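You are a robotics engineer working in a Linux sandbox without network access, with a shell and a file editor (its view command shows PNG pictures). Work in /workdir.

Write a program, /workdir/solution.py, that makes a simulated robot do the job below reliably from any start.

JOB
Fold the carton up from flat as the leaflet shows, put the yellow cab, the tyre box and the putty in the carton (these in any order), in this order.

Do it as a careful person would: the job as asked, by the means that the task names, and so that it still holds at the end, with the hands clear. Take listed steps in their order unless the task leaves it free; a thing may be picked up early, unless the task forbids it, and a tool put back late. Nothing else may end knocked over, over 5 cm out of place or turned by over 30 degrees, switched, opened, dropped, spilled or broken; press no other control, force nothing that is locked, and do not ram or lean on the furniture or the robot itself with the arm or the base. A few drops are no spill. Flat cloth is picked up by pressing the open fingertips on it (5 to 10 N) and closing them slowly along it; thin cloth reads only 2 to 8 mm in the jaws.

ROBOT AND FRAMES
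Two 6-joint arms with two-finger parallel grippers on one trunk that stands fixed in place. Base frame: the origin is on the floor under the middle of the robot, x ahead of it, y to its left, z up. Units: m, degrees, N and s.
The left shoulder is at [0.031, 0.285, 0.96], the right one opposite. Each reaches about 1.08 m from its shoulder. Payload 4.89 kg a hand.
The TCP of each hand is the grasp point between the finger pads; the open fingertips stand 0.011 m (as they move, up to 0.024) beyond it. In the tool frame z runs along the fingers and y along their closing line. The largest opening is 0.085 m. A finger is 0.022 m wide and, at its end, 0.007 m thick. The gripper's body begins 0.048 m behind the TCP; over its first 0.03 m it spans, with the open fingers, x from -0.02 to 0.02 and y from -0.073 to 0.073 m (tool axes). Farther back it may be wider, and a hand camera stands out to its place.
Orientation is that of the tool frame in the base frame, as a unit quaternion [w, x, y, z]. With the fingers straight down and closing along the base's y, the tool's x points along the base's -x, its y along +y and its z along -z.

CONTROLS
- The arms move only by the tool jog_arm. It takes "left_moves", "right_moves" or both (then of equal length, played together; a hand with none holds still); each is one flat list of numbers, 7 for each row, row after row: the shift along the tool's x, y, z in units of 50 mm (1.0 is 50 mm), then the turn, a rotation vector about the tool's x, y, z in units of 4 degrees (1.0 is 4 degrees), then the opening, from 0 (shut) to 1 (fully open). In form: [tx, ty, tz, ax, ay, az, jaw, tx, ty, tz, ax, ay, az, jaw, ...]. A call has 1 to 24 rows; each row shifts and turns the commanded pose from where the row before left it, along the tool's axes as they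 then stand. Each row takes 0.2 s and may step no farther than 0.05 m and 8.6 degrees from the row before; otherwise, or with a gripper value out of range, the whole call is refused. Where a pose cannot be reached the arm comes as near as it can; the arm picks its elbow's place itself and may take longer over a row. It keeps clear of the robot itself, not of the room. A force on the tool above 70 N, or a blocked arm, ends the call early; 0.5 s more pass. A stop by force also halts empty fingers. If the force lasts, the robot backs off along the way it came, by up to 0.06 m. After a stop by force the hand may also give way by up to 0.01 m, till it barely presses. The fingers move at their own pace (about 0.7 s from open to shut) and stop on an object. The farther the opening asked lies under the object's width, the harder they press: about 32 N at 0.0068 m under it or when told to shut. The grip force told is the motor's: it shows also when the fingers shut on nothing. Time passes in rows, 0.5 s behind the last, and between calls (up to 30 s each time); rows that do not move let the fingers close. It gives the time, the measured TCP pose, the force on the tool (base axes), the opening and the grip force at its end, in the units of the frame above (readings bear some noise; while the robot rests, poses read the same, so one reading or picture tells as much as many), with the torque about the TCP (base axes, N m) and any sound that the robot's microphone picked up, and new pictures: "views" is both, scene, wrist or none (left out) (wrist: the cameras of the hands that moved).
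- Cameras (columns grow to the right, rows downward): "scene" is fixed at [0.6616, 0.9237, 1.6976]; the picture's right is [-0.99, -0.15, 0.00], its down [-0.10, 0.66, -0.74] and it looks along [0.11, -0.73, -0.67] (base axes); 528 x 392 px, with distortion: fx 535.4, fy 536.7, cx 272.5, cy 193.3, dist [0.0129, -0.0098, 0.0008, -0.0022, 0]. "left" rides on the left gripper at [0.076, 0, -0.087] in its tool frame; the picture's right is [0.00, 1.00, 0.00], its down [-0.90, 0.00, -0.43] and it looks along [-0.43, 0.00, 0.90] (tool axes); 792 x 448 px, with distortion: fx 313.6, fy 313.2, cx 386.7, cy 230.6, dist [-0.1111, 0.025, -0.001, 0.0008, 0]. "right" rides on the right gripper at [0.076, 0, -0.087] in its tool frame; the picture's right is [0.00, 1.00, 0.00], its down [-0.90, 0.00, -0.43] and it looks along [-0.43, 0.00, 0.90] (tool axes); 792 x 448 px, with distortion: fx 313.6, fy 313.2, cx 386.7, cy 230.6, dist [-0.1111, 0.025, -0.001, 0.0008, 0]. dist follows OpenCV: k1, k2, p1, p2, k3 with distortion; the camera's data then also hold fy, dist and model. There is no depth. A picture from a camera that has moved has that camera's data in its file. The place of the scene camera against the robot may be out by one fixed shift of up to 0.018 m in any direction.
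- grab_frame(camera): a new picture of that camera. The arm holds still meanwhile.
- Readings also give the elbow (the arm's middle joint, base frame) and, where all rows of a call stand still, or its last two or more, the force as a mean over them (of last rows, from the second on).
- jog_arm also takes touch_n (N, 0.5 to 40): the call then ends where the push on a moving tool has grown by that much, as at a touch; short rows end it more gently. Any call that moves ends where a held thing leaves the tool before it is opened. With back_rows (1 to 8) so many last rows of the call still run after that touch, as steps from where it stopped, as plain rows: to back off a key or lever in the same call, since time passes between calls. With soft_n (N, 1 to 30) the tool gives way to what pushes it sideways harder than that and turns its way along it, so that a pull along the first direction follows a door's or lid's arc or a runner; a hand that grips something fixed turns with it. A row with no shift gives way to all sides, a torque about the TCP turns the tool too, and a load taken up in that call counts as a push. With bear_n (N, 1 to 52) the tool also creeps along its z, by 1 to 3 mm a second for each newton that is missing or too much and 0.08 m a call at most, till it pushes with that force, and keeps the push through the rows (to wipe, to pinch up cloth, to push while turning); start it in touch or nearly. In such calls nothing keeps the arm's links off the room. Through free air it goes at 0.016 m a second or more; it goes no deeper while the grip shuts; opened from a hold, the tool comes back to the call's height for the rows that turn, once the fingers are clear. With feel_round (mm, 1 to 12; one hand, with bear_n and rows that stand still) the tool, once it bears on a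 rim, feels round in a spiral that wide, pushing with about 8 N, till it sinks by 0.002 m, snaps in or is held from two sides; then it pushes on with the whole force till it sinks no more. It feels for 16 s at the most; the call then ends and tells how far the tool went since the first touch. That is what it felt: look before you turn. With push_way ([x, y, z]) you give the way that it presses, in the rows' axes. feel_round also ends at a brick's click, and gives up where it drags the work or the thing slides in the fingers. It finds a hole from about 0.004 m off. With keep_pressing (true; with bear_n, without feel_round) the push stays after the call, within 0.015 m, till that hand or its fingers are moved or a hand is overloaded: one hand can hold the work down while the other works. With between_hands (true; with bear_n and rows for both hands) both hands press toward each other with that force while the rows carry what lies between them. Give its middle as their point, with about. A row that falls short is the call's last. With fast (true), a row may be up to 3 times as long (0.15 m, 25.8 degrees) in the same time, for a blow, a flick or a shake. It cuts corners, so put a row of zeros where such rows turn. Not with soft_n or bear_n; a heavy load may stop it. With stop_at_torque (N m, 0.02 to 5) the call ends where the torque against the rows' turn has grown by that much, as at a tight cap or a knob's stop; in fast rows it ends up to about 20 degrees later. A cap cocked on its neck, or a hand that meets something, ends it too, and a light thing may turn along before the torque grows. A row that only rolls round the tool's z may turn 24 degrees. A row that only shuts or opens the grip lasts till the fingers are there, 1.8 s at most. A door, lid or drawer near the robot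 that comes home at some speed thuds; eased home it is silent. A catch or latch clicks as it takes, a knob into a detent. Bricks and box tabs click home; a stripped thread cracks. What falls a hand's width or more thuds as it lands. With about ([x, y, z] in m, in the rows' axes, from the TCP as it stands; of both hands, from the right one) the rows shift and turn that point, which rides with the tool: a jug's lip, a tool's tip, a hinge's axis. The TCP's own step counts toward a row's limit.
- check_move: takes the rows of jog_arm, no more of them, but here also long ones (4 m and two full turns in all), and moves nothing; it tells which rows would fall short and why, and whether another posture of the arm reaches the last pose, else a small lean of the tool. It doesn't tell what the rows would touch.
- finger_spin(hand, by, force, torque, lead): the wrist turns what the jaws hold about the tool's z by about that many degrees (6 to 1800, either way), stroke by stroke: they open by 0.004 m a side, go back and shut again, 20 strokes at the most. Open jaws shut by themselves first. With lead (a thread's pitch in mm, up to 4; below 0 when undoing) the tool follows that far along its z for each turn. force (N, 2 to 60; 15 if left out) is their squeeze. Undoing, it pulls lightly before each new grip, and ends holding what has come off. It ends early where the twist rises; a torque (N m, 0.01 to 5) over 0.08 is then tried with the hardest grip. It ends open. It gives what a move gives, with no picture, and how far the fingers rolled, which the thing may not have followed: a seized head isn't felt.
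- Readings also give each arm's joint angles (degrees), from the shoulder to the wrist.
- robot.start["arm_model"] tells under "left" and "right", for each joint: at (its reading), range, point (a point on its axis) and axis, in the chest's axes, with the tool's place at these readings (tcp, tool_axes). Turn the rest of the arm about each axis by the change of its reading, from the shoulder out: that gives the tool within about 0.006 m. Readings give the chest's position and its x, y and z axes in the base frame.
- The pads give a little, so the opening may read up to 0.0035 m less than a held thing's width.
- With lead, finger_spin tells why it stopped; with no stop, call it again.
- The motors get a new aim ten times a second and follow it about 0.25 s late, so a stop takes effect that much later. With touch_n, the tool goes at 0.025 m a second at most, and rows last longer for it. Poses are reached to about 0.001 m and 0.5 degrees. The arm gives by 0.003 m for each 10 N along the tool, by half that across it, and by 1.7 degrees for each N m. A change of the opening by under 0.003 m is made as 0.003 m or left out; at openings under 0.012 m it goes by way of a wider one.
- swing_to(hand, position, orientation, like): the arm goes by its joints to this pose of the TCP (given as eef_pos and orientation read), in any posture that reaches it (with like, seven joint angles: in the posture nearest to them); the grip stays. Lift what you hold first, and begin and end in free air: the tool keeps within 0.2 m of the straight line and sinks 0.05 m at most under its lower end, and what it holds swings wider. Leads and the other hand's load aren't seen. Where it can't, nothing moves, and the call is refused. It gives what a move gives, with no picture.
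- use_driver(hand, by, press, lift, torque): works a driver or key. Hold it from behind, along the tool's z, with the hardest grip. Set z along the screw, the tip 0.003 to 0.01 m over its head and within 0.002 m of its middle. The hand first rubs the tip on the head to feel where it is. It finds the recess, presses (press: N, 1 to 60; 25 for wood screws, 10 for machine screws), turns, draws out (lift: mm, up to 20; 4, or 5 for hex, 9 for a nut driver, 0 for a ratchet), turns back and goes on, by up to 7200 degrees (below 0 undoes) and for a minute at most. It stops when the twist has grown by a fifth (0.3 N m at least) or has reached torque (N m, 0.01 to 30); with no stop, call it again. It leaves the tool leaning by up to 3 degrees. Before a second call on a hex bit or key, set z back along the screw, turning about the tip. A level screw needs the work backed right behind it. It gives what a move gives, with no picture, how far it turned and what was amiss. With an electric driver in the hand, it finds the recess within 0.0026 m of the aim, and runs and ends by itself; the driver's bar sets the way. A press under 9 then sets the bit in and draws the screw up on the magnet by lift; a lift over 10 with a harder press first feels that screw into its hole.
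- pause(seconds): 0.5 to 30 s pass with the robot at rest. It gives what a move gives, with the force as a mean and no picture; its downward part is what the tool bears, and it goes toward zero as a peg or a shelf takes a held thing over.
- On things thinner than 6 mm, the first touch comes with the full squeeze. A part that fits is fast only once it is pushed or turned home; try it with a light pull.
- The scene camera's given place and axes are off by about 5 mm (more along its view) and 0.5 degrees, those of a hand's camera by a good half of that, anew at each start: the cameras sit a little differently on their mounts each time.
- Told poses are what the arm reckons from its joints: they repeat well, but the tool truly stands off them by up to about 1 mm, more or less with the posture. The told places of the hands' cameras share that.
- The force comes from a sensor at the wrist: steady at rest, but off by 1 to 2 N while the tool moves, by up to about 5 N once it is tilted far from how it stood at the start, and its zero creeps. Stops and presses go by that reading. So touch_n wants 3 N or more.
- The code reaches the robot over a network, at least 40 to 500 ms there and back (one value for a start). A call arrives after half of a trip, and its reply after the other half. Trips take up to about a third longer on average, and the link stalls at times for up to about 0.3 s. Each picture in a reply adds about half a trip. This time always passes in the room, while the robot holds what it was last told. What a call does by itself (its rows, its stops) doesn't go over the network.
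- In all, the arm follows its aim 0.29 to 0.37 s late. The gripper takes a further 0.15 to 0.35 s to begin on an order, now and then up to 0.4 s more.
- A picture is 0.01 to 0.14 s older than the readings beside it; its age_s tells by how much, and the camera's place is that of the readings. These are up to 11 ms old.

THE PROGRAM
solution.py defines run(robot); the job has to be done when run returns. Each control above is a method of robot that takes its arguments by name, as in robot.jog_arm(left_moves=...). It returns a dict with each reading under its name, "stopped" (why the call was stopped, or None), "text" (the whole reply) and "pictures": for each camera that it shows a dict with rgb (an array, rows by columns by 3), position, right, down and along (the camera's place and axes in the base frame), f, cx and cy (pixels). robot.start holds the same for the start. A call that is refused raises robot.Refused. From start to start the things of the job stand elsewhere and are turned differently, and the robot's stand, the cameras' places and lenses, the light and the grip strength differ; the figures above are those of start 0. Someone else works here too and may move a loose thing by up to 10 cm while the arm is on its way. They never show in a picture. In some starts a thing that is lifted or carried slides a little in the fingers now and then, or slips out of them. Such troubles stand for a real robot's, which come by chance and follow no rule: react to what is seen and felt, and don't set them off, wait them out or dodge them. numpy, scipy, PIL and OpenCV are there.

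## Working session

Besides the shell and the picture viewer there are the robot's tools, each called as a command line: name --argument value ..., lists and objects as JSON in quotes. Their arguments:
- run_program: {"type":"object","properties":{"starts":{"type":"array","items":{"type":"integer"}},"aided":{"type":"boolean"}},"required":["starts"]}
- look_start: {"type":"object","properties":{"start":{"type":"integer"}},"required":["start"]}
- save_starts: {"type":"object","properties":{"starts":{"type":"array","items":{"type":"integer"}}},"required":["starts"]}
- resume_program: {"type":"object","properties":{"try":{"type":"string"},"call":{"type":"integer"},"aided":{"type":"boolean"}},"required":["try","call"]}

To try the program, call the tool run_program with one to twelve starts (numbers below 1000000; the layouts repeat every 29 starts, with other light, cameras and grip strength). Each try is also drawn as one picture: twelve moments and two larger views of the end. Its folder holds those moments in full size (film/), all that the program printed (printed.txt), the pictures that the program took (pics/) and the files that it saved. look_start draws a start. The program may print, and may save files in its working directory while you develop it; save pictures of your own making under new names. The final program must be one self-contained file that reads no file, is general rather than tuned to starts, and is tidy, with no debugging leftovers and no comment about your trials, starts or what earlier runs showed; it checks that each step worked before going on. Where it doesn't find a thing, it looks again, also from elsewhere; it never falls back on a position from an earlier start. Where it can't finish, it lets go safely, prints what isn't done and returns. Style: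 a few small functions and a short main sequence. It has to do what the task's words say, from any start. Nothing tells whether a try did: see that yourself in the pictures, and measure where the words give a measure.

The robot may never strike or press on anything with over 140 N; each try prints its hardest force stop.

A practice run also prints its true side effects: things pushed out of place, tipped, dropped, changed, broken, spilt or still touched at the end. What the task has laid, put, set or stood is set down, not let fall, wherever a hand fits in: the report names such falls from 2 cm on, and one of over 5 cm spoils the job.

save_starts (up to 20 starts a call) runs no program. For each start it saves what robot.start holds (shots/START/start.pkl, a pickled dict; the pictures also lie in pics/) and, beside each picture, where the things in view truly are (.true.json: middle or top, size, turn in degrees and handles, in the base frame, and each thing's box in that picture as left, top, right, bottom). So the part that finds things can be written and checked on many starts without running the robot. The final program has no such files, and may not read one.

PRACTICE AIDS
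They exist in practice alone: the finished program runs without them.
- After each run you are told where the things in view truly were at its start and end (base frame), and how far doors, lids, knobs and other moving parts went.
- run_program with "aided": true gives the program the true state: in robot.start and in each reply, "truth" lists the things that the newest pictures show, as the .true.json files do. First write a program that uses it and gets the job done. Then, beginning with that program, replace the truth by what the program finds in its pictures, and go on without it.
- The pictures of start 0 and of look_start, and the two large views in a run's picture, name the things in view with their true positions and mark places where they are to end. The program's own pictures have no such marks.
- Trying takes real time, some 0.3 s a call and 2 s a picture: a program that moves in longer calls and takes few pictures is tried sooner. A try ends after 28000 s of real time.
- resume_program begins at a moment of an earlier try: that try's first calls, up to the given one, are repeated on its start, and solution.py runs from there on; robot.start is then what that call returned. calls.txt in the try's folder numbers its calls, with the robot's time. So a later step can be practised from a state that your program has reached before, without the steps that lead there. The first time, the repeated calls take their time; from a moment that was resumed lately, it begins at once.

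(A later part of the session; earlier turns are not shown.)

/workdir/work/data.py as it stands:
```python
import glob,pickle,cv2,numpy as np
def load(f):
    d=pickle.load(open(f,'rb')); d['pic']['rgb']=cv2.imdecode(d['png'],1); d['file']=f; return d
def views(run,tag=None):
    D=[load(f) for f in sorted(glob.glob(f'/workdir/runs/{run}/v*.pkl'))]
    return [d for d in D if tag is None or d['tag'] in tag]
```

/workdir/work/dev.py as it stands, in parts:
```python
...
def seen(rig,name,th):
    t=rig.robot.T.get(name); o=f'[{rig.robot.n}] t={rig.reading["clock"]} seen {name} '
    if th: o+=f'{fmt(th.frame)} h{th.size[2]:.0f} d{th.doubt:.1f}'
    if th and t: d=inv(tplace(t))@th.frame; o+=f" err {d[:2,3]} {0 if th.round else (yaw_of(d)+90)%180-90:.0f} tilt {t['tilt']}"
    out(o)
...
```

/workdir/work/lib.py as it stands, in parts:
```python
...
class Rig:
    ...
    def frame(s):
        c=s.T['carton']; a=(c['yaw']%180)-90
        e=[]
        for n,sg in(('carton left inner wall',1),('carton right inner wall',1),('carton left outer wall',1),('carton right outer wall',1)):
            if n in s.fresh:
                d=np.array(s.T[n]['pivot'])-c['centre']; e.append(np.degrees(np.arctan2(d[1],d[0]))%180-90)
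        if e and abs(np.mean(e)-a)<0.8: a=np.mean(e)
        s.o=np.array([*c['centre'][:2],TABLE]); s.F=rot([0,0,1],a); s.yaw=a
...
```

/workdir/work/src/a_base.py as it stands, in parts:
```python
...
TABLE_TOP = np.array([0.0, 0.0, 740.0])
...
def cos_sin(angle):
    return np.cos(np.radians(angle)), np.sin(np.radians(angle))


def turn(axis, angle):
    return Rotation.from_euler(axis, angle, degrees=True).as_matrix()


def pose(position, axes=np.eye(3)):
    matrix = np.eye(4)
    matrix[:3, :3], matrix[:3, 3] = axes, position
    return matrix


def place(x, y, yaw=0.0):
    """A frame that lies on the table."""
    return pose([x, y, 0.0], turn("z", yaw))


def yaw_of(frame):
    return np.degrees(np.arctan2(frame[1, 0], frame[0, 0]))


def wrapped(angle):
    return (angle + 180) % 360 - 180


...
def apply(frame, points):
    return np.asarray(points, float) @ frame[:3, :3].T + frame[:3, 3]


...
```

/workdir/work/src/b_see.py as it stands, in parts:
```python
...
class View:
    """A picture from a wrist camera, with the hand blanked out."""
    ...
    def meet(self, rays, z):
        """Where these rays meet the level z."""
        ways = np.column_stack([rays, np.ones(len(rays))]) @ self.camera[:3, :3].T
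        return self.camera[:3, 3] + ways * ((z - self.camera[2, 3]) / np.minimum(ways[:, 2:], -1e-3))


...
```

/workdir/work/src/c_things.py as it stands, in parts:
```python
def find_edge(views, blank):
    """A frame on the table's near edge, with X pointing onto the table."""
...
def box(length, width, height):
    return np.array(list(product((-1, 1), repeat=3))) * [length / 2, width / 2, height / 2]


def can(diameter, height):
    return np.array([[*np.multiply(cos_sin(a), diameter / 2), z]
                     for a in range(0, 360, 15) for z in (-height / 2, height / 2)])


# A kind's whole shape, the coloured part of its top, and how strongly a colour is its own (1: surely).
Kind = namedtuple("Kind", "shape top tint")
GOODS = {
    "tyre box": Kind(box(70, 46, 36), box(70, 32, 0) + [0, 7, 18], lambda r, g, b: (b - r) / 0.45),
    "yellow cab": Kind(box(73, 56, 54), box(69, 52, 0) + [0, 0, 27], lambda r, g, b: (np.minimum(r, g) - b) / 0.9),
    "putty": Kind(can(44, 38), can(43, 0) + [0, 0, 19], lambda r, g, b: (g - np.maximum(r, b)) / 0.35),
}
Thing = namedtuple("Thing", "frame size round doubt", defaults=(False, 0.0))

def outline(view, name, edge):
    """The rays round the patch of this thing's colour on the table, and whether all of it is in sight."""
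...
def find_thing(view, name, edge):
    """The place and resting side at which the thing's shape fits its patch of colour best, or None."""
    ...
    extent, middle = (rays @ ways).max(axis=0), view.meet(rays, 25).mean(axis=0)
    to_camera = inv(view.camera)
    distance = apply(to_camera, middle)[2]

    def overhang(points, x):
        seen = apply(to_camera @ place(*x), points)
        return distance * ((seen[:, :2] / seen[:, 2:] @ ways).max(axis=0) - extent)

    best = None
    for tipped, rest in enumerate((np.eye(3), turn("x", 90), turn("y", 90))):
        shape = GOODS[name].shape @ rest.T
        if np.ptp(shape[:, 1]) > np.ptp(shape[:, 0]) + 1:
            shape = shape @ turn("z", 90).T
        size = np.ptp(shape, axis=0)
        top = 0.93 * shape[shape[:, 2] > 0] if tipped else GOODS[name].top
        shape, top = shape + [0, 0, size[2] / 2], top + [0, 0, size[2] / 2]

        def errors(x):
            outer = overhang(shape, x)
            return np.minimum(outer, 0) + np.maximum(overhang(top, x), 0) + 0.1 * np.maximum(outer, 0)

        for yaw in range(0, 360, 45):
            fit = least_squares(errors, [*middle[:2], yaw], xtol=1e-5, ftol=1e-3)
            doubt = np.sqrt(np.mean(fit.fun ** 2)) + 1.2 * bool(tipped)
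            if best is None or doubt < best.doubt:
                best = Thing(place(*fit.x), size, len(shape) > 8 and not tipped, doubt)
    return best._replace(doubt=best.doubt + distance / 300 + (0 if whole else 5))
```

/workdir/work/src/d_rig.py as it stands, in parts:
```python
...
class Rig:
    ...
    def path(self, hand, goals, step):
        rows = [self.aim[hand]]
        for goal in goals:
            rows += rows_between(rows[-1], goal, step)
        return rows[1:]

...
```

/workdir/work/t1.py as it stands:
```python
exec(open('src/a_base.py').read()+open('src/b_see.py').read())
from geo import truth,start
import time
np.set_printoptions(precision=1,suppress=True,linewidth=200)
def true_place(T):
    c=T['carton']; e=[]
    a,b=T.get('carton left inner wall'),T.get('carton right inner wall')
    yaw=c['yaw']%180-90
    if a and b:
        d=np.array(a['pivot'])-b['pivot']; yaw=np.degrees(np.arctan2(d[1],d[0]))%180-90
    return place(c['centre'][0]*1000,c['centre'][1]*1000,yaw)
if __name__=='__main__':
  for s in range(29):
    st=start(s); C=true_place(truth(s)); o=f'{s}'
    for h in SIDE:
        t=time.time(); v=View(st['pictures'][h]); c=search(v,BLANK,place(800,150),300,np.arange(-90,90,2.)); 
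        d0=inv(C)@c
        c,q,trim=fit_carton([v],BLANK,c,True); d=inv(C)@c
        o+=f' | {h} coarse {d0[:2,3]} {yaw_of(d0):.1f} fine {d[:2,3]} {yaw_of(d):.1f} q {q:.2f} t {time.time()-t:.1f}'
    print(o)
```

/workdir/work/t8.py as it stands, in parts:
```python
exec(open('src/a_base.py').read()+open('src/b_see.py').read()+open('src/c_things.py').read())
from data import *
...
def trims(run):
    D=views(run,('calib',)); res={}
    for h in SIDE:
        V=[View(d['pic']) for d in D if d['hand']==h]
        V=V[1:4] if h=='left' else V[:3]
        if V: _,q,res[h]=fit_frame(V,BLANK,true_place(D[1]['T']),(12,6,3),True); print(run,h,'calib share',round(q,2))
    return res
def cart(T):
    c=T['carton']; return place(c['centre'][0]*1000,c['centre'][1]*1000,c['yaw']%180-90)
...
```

```bash
cd /workdir/work; cat > t9.py <<'EOF'
from t8 import *
import pickle,os
def cases():
    if os.path.exists('cases.pkl'): return pickle.load(open('cases.pkl','rb'))
    res=[]
    for run in ('034_start22','034_start10','034_start28','034_start12'):
        tr=trims(run)['right']; D=views(run); C=[View(d['pic']) for d in D if d['tag']=='calib']
        edge=find_edge(C[1:7],true_place(D[1]['T']))
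        for d in D:
            if d['hand']!='right' or d['tag'] not in('','over'): continue
            v=View(d['pic'],tr)
            for n in GOODS:
                t=d['T'].get(n)
                if not t or n not in d['fresh']: continue
                p=np.array(t['centre'])*1000-TABLE_TOP; q=apply(inv(v.camera),p)
                ins=np.all(np.abs(apply(inv(cart(d['T'])),p)[:2])<[60,95])
                if (d['tag']=='' and abs(q[0])<15 and q[2]<290) or (d['tag']=='over' and ins): res.append((run,d['file'],tr,edge,n,ins))
    pickle.dump(res,open('cases.pkl','wb')); return res
if __name__=='__main__':
    R={}
    for run,f,tr,edge,n,ins in cases():
        d=load(f); v=View(d['pic'],tr); t=d['T'][n]; th=find_thing(v,n,edge)
        if th is None: print(run,f[-8:-4],n,'none'); continue
        e=th.frame[:2,3]-np.array(t['centre'][:2])*1000
        r=v.camera[:2,0]/norm(v.camera[:2,0]); fw=np.array([-r[1],r[0]])
        rel=wrapped(t['yaw']-np.degrees(np.arctan2(fw[1],fw[0])))
        R.setdefault((n,ins,run[4:],int(round(rel/45)*45) if n!='putty' else 0),[]).append([e@fw,e@r,0 if th.round else (yaw_of(th.frame)-t['yaw']+90)%180-90,th.size[2],th.doubt])
    for k in sorted(R): a=np.array(R[k]); print(k,len(a),'mean',a.mean(0),'max',np.abs(a).max(0))
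EOF
python t9.py
```

```text
034_start22 left calib share 0.81
034_start22 right calib share 0.75
034_start10 left calib share 0.75
034_start10 right calib share 0.79
034_start28 left calib share 0.83
034_start28 right calib share 0.75
034_start12 left calib share 0.79
034_start12 right calib share 0.75
034_start22 v053 putty none
034_start22 v055 putty none
034_start22 v292 putty none
034_start22 v294 putty none
034_start22 v314 putty none
034_start22 v316 putty none
034_start22 v335 putty none
034_start22 v337 putty none
034_start22 v356 putty none
034_start22 v358 putty none
034_start22 v369 putty none
034_start12 v033 putty none
('putty', np.False_, 'start10', 0) 4 mean [ 1.4  2.1  0.  38.   1.2] max [ 1.8  2.2  0.  38.   1.3]
('putty', np.False_, 'start12', 0) 2 mean [ 2.4  0.5  0.  38.   1.4] max [ 2.5  0.5  0.  38.   1.5]
('putty', np.False_, 'start22', 0) 7 mean [ 0.8  1.   0.  38.   1.3] max [ 2.1  1.6  0.  38.   1.4]
('putty', np.False_, 'start28', 0) 8 mean [ 2.6  1.9  0.  38.   1.5] max [ 4.9  2.2  0.  38.   1.6]
('putty', np.True_, 'start10', 0) 1 mean [-1.2  3.8  0.  38.   1.6] max [ 1.2  3.8  0.  38.   1.6]
('putty', np.True_, 'start28', 0) 1 mean [ 1.7  2.   0.  38.   1.3] max [ 1.7  2.   0.  38.   1.3]
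('tyre box', np.False_, 'start10', -180) 1 mean [ 3.9  0.3  1.4 36.   1.4] max [ 3.9  0.3  1.4 36.   1.4]
('tyre box', np.False_, 'start10', -90) 2 mean [ 0.5 -0.7 -1.  36.   2.2] max [ 1.9  0.8  3.9 36.   2.5]
('tyre box', np.False_, 'start10', 0) 6 mean [ 1.6  1.8 -2.  36.   1.6] max [ 2.4  2.1  2.8 36.   1.7]
('tyre box', np.False_, 'start10', 90) 8 mean [-1.9  0.8  0.3 36.   2.5] max [12.4  1.2  0.9 36.   3. ]
('tyre box', np.False_, 'start10', 180) 3 mean [ 4.1  0.2  1.4 36.   1.4] max [ 4.2  0.3  1.6 36.   1.5]
('tyre box', np.False_, 'start12', 180) 2 mean [ 3.3 -0.1  1.7 36.   1.5] max [ 3.4  0.3  1.8 36.   1.5]
('tyre box', np.False_, 'start22', 180) 6 mean [ 3.5  0.9  2.2 36.   1.5] max [ 5.2  1.9  2.7 36.   1.6]
('tyre box', np.False_, 'start28', 0) 13 mean [ 4.9 -2.7 -7.  36.   1.8] max [ 6.   7.5 10.9 36.   2. ]
('tyre box', np.True_, 'start10', 180) 3 mean [ 1.6 12.3  9.5 36.   1.7] max [ 1.9 12.7  9.6 36.   1.8]
('tyre box', np.True_, 'start22', 180) 7 mean [ 3.  11.5  9.6 36.   1.8] max [ 3.2 11.8  9.9 36.   1.9]
('tyre box', np.True_, 'start28', 0) 4 mean [ 3.7 -1.5  3.3 36.   1.5] max [ 3.9  1.7  3.5 36.   1.6]
('yellow cab', np.False_, 'start10', -90) 4 mean [-7.5  3.3  1.7 54.  11.5] max [25.7  3.7  6.6 54.  23. ]
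('yellow cab', np.False_, 'start10', 0) 2 mean [ 4.8  0.5  0.2 54.   2. ] max [ 5.4  0.6  0.3 54.   2.1]
('yellow cab', np.False_, 'start10', 180) 2 mean [-2.2 -0.1  0.7 54.   1.5] max [ 2.2  0.3  0.7 54.   1.6]
('yellow cab', np.False_, 'start12', -180) 2 mean [-0.6  0.6  0.2 54.   1.6] max [ 0.7  0.7  0.4 54.   1.6]
('yellow cab', np.False_, 'start22', 0) 16 mean [ 4.3  1.6  0.  54.   1.8] max [ 7.7  2.2  0.7 54.   2. ]
('yellow cab', np.False_, 'start28', -180) 1 mean [-0.8  1.6  0.4 54.   2. ] max [ 0.8  1.6  0.4 54.   2. ]
('yellow cab', np.False_, 'start28', 180) 6 mean [ -7.9   1.5 -14.1  57.2   6.7] max [42.3  2.3 86.6 73.  32. ]
('yellow cab', np.True_, 'start10', -90) 2 mean [-0.8  4.4  0.  54.   1.4] max [ 0.9  4.5  0.1 54.   1.4]
('yellow cab', np.True_, 'start28', -90) 3 mean [ 1.1  3.  -1.3 54.   1.5] max [ 1.2  3.3  1.5 54.   1.6]
```

```bash
cd /workdir/work; cat > t10.py <<'EOF'
from t9 import *
def proj(v,P):
    q=apply(inv(v.camera),P); return cv2.projectPoints(q,np.zeros(3),np.zeros(3),v.lens,v.dist)[0][:,0]
def tile(v,n,t,th,edge,txt=''):
    c=proj(v,[np.array(t['centre'])*1000-TABLE_TOP])[0]; S=3; H=75
    M=np.array([[S,0,S*(H-c[0])],[0,S,S*(H-c[1])]]); im=cv2.warpAffine(np.clip(v.rgb*1.2,0,255).astype(np.uint8),M,(2*H*S,2*H*S),flags=cv2.INTER_CUBIC)
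    to=lambda p:((p-c+H)*S).astype(np.int32)
    rays,_=outline(v,n,edge)
    if rays is not None:
        px=cv2.projectPoints(np.c_[rays,np.ones(len(rays))],np.zeros(3),np.zeros(3),v.lens,v.dist)[0][:,0]
        cv2.polylines(im,[to(px)],True,(255,0,0),1)
    F=pose([0,0,t['centre'][2]*1000-740])@place(t['centre'][0]*1000,t['centre'][1]*1000,t['yaw'])
    for p in to(proj(v,apply(F,GOODS[n].shape))): cv2.circle(im,tuple(map(int,p)),2,(255,255,255),-1)
    if th:
        for p in to(proj(v,apply(pose([0,0,th.size[2]/2])@th.frame,box(*th.size)))): cv2.circle(im,tuple(map(int,p)),2,(255,0,255),-1)
    cv2.putText(im,txt,(4,14),0,0.5,(255,255,0),1)
    return im
if __name__=='__main__':
    want=sys.argv[1]; T=[]; seen={}
    for run,f,tr,edge,n,ins in cases():
        if n!=want: continue
        d=load(f); v=View(d['pic'],tr); t=d['T'][n]
        r=v.camera[:2,0]; rel=int(round(wrapped(t['yaw']-np.degrees(np.arctan2(r[0],-r[1])))/45))
        k=(run,ins,rel); seen[k]=seen.get(k,0)+1
        if seen[k] not in (2,) and not(seen[k]==7): continue
        T.append(tile(v,n,t,find_thing(v,n,edge),edge,run[4:]+f[-8:-4]))
    T=T[:12]; T+=[T[0]*0]*(-len(T)%4)
    cv2.imwrite('v.png',np.vstack([np.hstack(T[i:i+4]) for i in range(0,len(T),4)])[...,::-1])
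EOF
python t10.py "tyre box"
```

```text
(no output)
```

View /workdir/work/v.png

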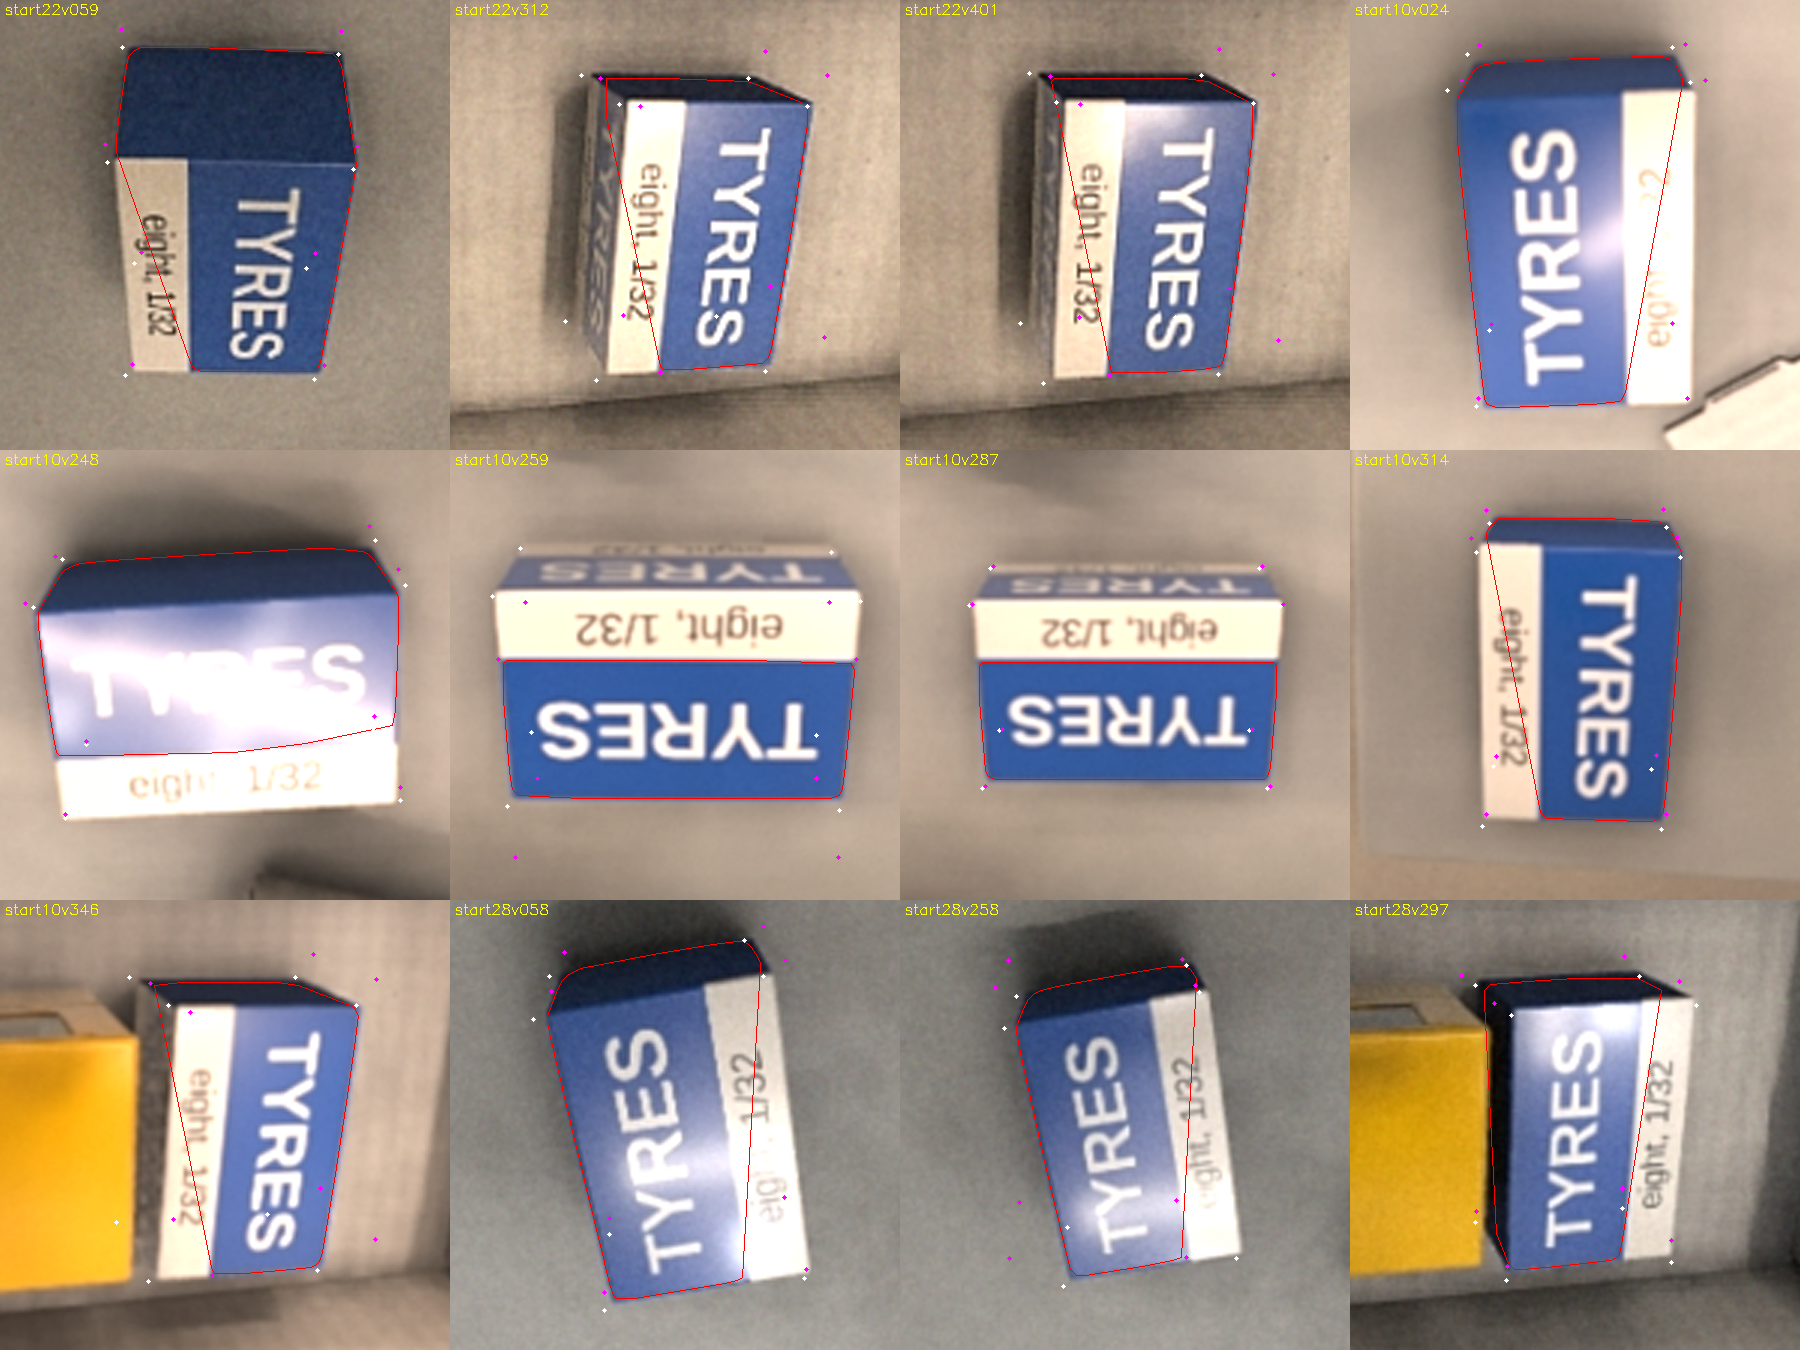

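```bash
cd /workdir/work; python t10.py "yellow cab"; cp v.png s1.png; python t10.py putty; cp v.png s2.png; python - <<'EOF'
from data import *
for r in ('034_start22','034_start10','034_start28','034_start12'):
    d=views(r)[0]
    print({n:d['T'][n]['size'] for n in('tyre box','yellow cab','putty') if n in d['T']}, d['T']['tyre box'])
import cv2
a=cv2.imread('s1.png'); b=cv2.imread('s2.png'); cv2.imwrite('v.png',np.vstack([a[:900],b[:450]]))
EOF
```

```text
{'tyre box': [0.07, 0.046, 0.036], 'yellow cab': [0.075, 0.058, 0.054], 'putty': [0.044, 0.044, 0.038]} {'name': 'tyre box', 'centre': [1.017, -0.137, 0.758], 'size': [0.07, 0.046, 0.036], 'yaw': -20.0, 'tilt': 0, 'foot_top_z': [0.74, 0.776]}
{'tyre box': [0.07, 0.046, 0.036], 'yellow cab': [0.075, 0.058, 0.054], 'putty': [0.044, 0.044, 0.038]} {'name': 'tyre box', 'centre': [0.879, -0.135, 0.758], 'size': [0.07, 0.046, 0.036], 'yaw': -117.0, 'tilt': 0, 'foot_top_z': [0.74, 0.776]}
{'tyre box': [0.07, 0.046, 0.036], 'yellow cab': [0.075, 0.058, 0.054], 'putty': [0.044, 0.044, 0.038]} {'name': 'tyre box', 'centre': [0.688, -0.162, 0.758], 'size': [0.07, 0.046, 0.036], 'yaw': -132.0, 'tilt': 0, 'foot_top_z': [0.74, 0.776]}
{'tyre box': [0.07, 0.046, 0.036], 'yellow cab': [0.075, 0.058, 0.054], 'putty': [0.044, 0.044, 0.038]} {'name': 'tyre box', 'centre': [0.92, -0.025, 0.758], 'size': [0.07, 0.046, 0.036], 'yaw': 53.0, 'tilt': 0, 'foot_top_z': [0.74, 0.776]}
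```

View /workdir/work/v.png

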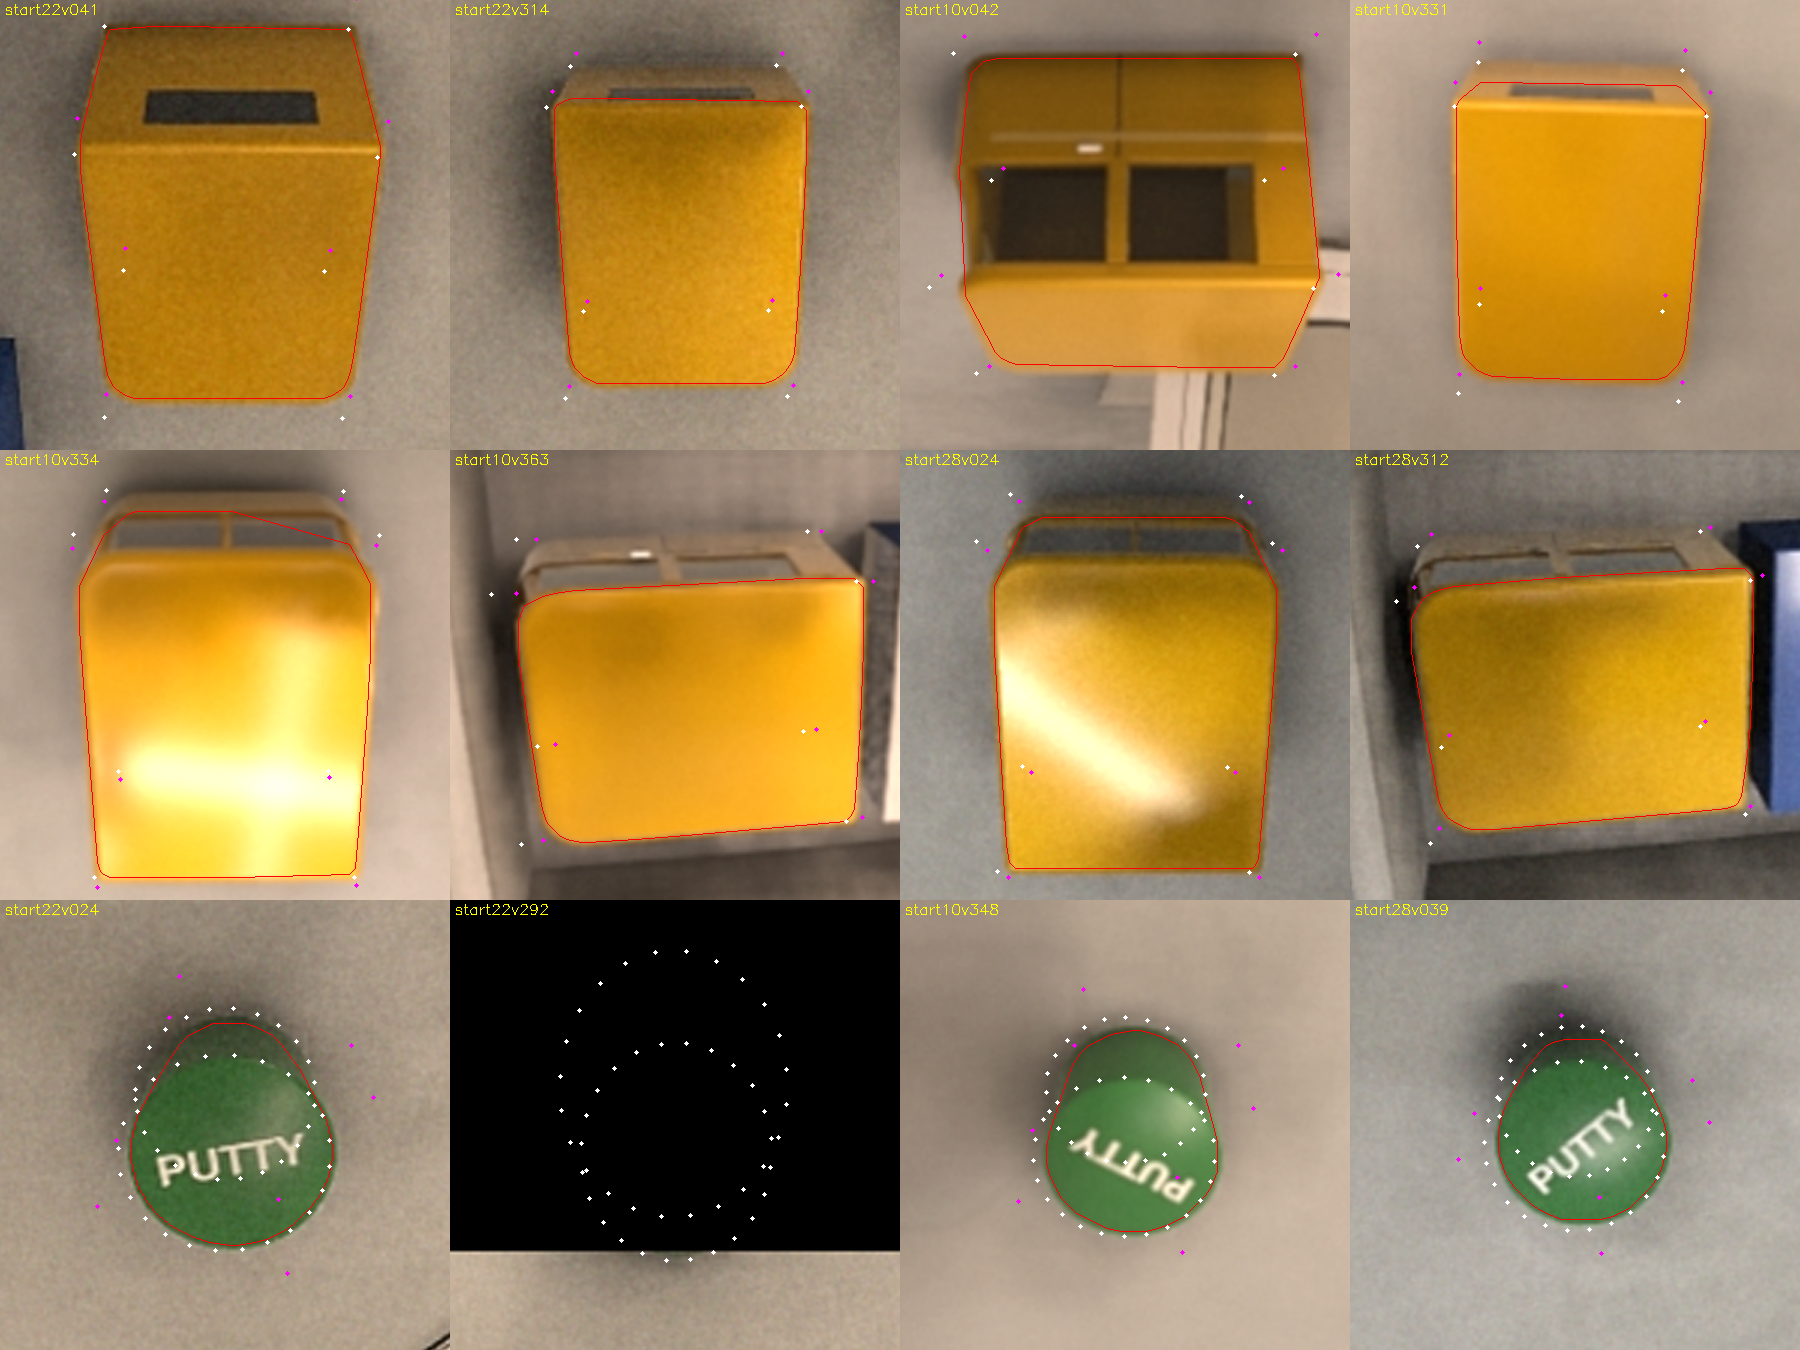

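```bash
cd /workdir/work; cat > t11.py <<'EOF'
from t9 import *
ways=np.array(cos_sin(np.array([0,45,90,135,180,225,270,315])))
for run,f,tr,edge,n,ins in cases():
    d=load(f); v=View(d['pic'],tr); t=d['T'][n]
    rays,whole=outline(v,n,edge)
    if rays is None or not whole: continue
    F=place(t['centre'][0]*1000,t['centre'][1]*1000,t['yaw'])
    P=apply(inv(F),v.meet(rays,t['foot_top_z'][1]*1000-740))[:,:2]
    eye=apply(inv(F),v.camera[:3,3])
    if n==sys.argv[1]: print(run[4:],f[-8:-4],ins,eye.round(),(P@ways).max(0))
EOF
python t11.py "yellow cab" | awk 'NR%2==0'; python t11.py "tyre box" | awk 'NR%3==0'
```

```text
start22 v041 False [132.   0. 201.] [62.2 57.4 27.2 36.4 30.  37.9 28.7 58.2]
start22 v055 False [ 79.  -3. 226.] [39.4 43.8 26.  36.8 31.6 39.9 30.2 46.9]
start22 v294 False [ 79.  -3. 226.] [39.8 44.  26.  37.  32.2 40.  30.2 47. ]
start22 v316 False [ 79.  -3. 226.] [39.8 44.2 26.6 37.3 32.  39.8 29.7 46.5]
start22 v337 False [ 79.  -2. 226.] [40.2 44.9 27.  37.2 31.5 38.9 29.2 46.7]
start22 v358 False [ 79.  -2. 226.] [39.6 45.1 27.2 37.5 31.5 39.1 29.2 46.3]
start22 v371 False [ 77.  -2. 227.] [38.6 44.5 27.  37.4 32.1 39.5 29.5 46.1]
start22 v392 False [ 77.  -2. 226.] [39.3 44.6 26.9 37.3 32.  39.6 29.9 46.5]
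start10 v042 False [  4. 193. 121.] [ 36.8  86.3 100.4  81.2  30.4  32.6  22.   40.7]
start10 v056 False [-69.  -3. 225.] [36.3 44.3 27.9 40.8 40.5 42.3 28.1 44.2]
start10 v334 False [-70.  -2. 227.] [36.5 44.1 28.1 40.6 40.8 41.7 27.9 43.6]
start10 v363 True [-10.  74. 242.] [38.6 45.8 29.  39.5 32.6 38.5 28.6 45.2]
start28 v024 False [-74.   1. 232.] [35.7 45.2 30.  43.9 41.3 41.2 25.7 42.2]
start28 v037 False [-75.   2. 231.] [34.7 44.1 29.6 42.4 39.6 42.3 26.4 41.5]
start28 v286 False [-75.   1. 232.] [34.5 44.1 29.7 43.3 43.  42.  26.3 41.5]
start28 v312 True [-12.  78. 247.] [37.6 46.7 31.  42.1 34.8 37.9 26.  42.1]
start12 v023 False [-78.   3. 263.] [35.  43.  28.3 42.8 42.4 42.6 27.1 42.4]
start22 v072 False [-82.  -1. 248.] [33.9 39.2 24.2 42.7 41.7 41.3 19.8 27.9]
start22 v278 False [-77.  -2. 213.] [33.7 39.3 24.1 42.6 41.9 41.7 20.5 28. ]
start22 v333 True [-76. -83. 243.] [33.  38.2 23.5 40.9 41.  47.5 26.6 26.8]
start22 v388 True [-77. -64. 242.] [33.5 38.6 23.8 40.7 40.6 45.7 24.2 27.3]
start10 v024 False [ 75.  -2. 212.] [40.2 39.9 21.9 39.  35.5 30.6 21.4 41.5]
start10 v246 False [  4.  73. 243.] [33.6 39.6 29.3 40.2 35.2 30.1 20.8 35.5]
start10 v259 False [  1. -77. 207.] [34.2 37.4 20.9 38.2 35.2 31.5 10.6 30.4]
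start10 v272 False [ -0. -80. 243.] [33.8 36.6 20.8 38.3 35.9 31.5 10.3 30.1]
start10 v278 False [ -0. -79. 197.] [33.3 36.9 20.8 38.6 36.  43.1 31.  41.5]
start10 v301 False [-78.   1. 248.] [32.4 38.4 24.1 43.6 42.7 42.5 20.1 27.6]
start10 v316 False [-81.  -2. 212.] [32.3 37.9 23.7 43.8 44.4 43.8 20.8 27.6]
start10 v363 True [-77. -84. 242.] [35.  40.2 32.2 40.6 39.7 46.2 25.8 27.7]
start28 v060 False [ 80.  -7. 243.] [42.1 40.2 20.9 36.6 32.9 28.3 22.6 43.4]
start28 v066 False [ 82.  -7. 222.] [43.2 40.8 20.7 36.2 32.7 28.3 22.6 44.4]
start28 v262 False [ 80.  -7. 243.] [42.4 39.9 20.8 36.2 33.1 28.7 22.7 43.7]
start28 v268 False [ 81.  -6. 222.] [43.1 40.5 20.7 36.7 33.1 28.9 22.8 44.1]
start28 v297 True [ 85.  80. 248.] [42.8 50.  29.5 37.4 32.2 27.2 13.5 37.2]
start12 v031 False [-116.   -2.  237.] [33.5 38.7 23.4 44.8 46.8 45.1 20.6 28.2]
```

```bash
cd /workdir/work; python - <<'EOF'
p='src/c_things.py'; s=open(p).read()
old=s[s.index("# A kind's whole shape"):s.index("Thing = namedtuple")]
new='''# A kind's whole shape, the coloured part of its top, whether its ends show that colour too,
# and how strongly a colour is its own (1: surely).
Kind = namedtuple("Kind", "shape top coloured_ends tint")
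ROOF = np.array([[x, side * y, 27] for x, y in ((37, 26), (35, 28), (-23, 28), (-29.5, 25), (-32, 19)) for side in (1, -1)])
GOODS = {
    "tyre box": Kind(box(70, 46, 36), box(69, 31.5, 0) + [0, 6.7, 18], True, lambda r, g, b: (b - r) / 0.45),
    "yellow cab": Kind(box(75, 58, 54), ROOF, False, lambda r, g, b: (np.minimum(r, g) - b) / 0.9),
    "putty": Kind(can(44, 38), can(43, 0) + [0, 0, 19], False, lambda r, g, b: (g - np.maximum(r, b)) / 0.35),
}
'''
s=s.replace(old,new)
old=s[s.index("    best = None\n"):s.index("        for yaw in range(0, 360, 45):")]
new='''    kind, best = GOODS[name], None
    for tipped, rest in enumerate((np.eye(3), turn("x", 90), turn("y", 90))):
        shape = kind.shape @ rest.T
        if np.ptp(shape[:, 1]) > np.ptp(shape[:, 0]) + 1:
            shape = shape @ turn("z", 90).T
        size = np.ptp(shape, axis=0)
        top = 0.93 * shape[shape[:, 2] > 0] if tipped else kind.top
        ends = 0.95 * shape if kind.coloured_ends and not tipped else shape[:0]

        def errors(x):
            frame = place(*x) @ pose([0, 0, size[2] / 2])
            facing = np.sign(ends[:, 0]) * apply(inv(frame), view.camera[:3, 3])[0] > size[0] / 2 + 10
            outer, inner = overhang(shape, frame), overhang(np.vstack([top, ends[facing]]), frame)
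            return np.minimum(outer, 0) + np.maximum(inner, 0) + 0.1 * np.maximum(outer, 0)

'''
s=s.replace(old,new)
s=s.replace('''    def overhang(points, x):
        seen = apply(to_camera @ place(*x), points)''','''    def overhang(points, frame):
        seen = apply(to_camera @ frame, points)''')
open(p,'w').write(s)
EOF
python t9.py | grep -v none
```

```text
('putty', np.False_, 'start10', 0) 4 mean [ 1.4  2.1  0.  38.   1.2] max [ 1.8  2.2  0.  38.   1.3]
('putty', np.False_, 'start12', 0) 2 mean [ 2.4  0.5  0.  38.   1.4] max [ 2.5  0.5  0.  38.   1.5]
('putty', np.False_, 'start22', 0) 7 mean [ 0.8  1.   0.  38.   1.3] max [ 2.1  1.6  0.  38.   1.4]
('putty', np.False_, 'start28', 0) 8 mean [ 2.6  1.9  0.  38.   1.5] max [ 4.9  2.2  0.  38.   1.6]
('putty', np.True_, 'start10', 0) 1 mean [-1.2  3.8  0.  38.   1.6] max [ 1.2  3.8  0.  38.   1.6]
('putty', np.True_, 'start28', 0) 1 mean [ 1.7  2.   0.  38.   1.3] max [ 1.7  2.   0.  38.   1.3]
('tyre box', np.False_, 'start10', -180) 1 mean [ 3.1  1.1  0.3 36.   1.5] max [ 3.1  1.1  0.3 36.   1.5]
('tyre box', np.False_, 'start10', -90) 2 mean [ 0.9 -0.7 -0.4 36.   1.9] max [ 2.2  0.8  3.  36.   2. ]
('tyre box', np.False_, 'start10', 0) 6 mean [ 0.1  0.7 -0.2 36.   1.9] max [ 0.8  0.9  1.  36.   2.1]
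('tyre box', np.False_, 'start10', 90) 8 mean [-8.2  0.7  0.3 36.   2.1] max [12.5  1.2  0.9 36.   2.6]
('tyre box', np.False_, 'start10', 180) 3 mean [ 3.1  1.   0.3 36.   1.4] max [ 3.3  1.   0.4 36.   1.5]
('tyre box', np.False_, 'start12', 180) 2 mean [ 0.9  0.6  0.7 36.   1.9] max [ 0.9  0.9  0.7 36.   2. ]
('tyre box', np.False_, 'start22', 180) 6 mean [ 1.6  1.7  1.  36.   1.7] max [ 2.1  2.3  1.4 36.   1.8]
('tyre box', np.False_, 'start28', 0) 13 mean [ 2.3  1.1 -1.1 36.   2.1] max [ 2.6  1.5  1.4 36.   2.4]
('tyre box', np.True_, 'start10', 180) 3 mean [-1.5  4.6 -0.5 36.   2.4] max [ 1.7  5.2  1.4 36.   2.5]
('tyre box', np.True_, 'start22', 180) 7 mean [-0.1  3.5  0.4 36.   2.3] max [ 0.5  4.   0.6 36.   2.5]
('tyre box', np.True_, 'start28', 0) 4 mean [ 7.7 -8.3 -3.2 46.   2.7] max [ 8.   8.5  4.1 46.   2.7]
('yellow cab', np.False_, 'start10', -90) 4 mean [-7.9  2.   1.3 54.  11.4] max [25.9  6.5  4.8 54.  23.1]
('yellow cab', np.False_, 'start10', 0) 2 mean [ 1.2  0.3  0.3 54.   1.5] max [ 1.4  0.4  0.5 54.   1.5]
('yellow cab', np.False_, 'start10', 180) 2 mean [ 1.1  0.   0.7 54.   1.5] max [ 1.2  0.1  0.9 54.   1.5]
('yellow cab', np.False_, 'start12', -180) 2 mean [ 3.   0.5  0.3 54.   1.6] max [ 3.1  0.6  0.5 54.   1.6]
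('yellow cab', np.False_, 'start22', 0) 16 mean [ 0.6  1.6  0.3 54.   1.4] max [ 2.8  2.2  0.9 54.   1.6]
('yellow cab', np.False_, 'start28', -180) 1 mean [ 3.   1.8  0.7 54.   1.8] max [ 3.   1.8  0.7 54.   1.8]
('yellow cab', np.False_, 'start28', 180) 6 mean [ -4.7   1.1 -14.3  54.    6.7] max [40.2  3.2 86.8 54.  32.3]
('yellow cab', np.True_, 'start10', -90) 2 mean [-1.6  1.4  0.6 54.   1.5] max [ 2.   1.4  0.8 54.   1.5]
('yellow cab', np.True_, 'start28', -90) 3 mean [ 1.1 -0.  -1.1 54.   1.5] max [ 1.3  0.3  1.3 54.   1.6]
```

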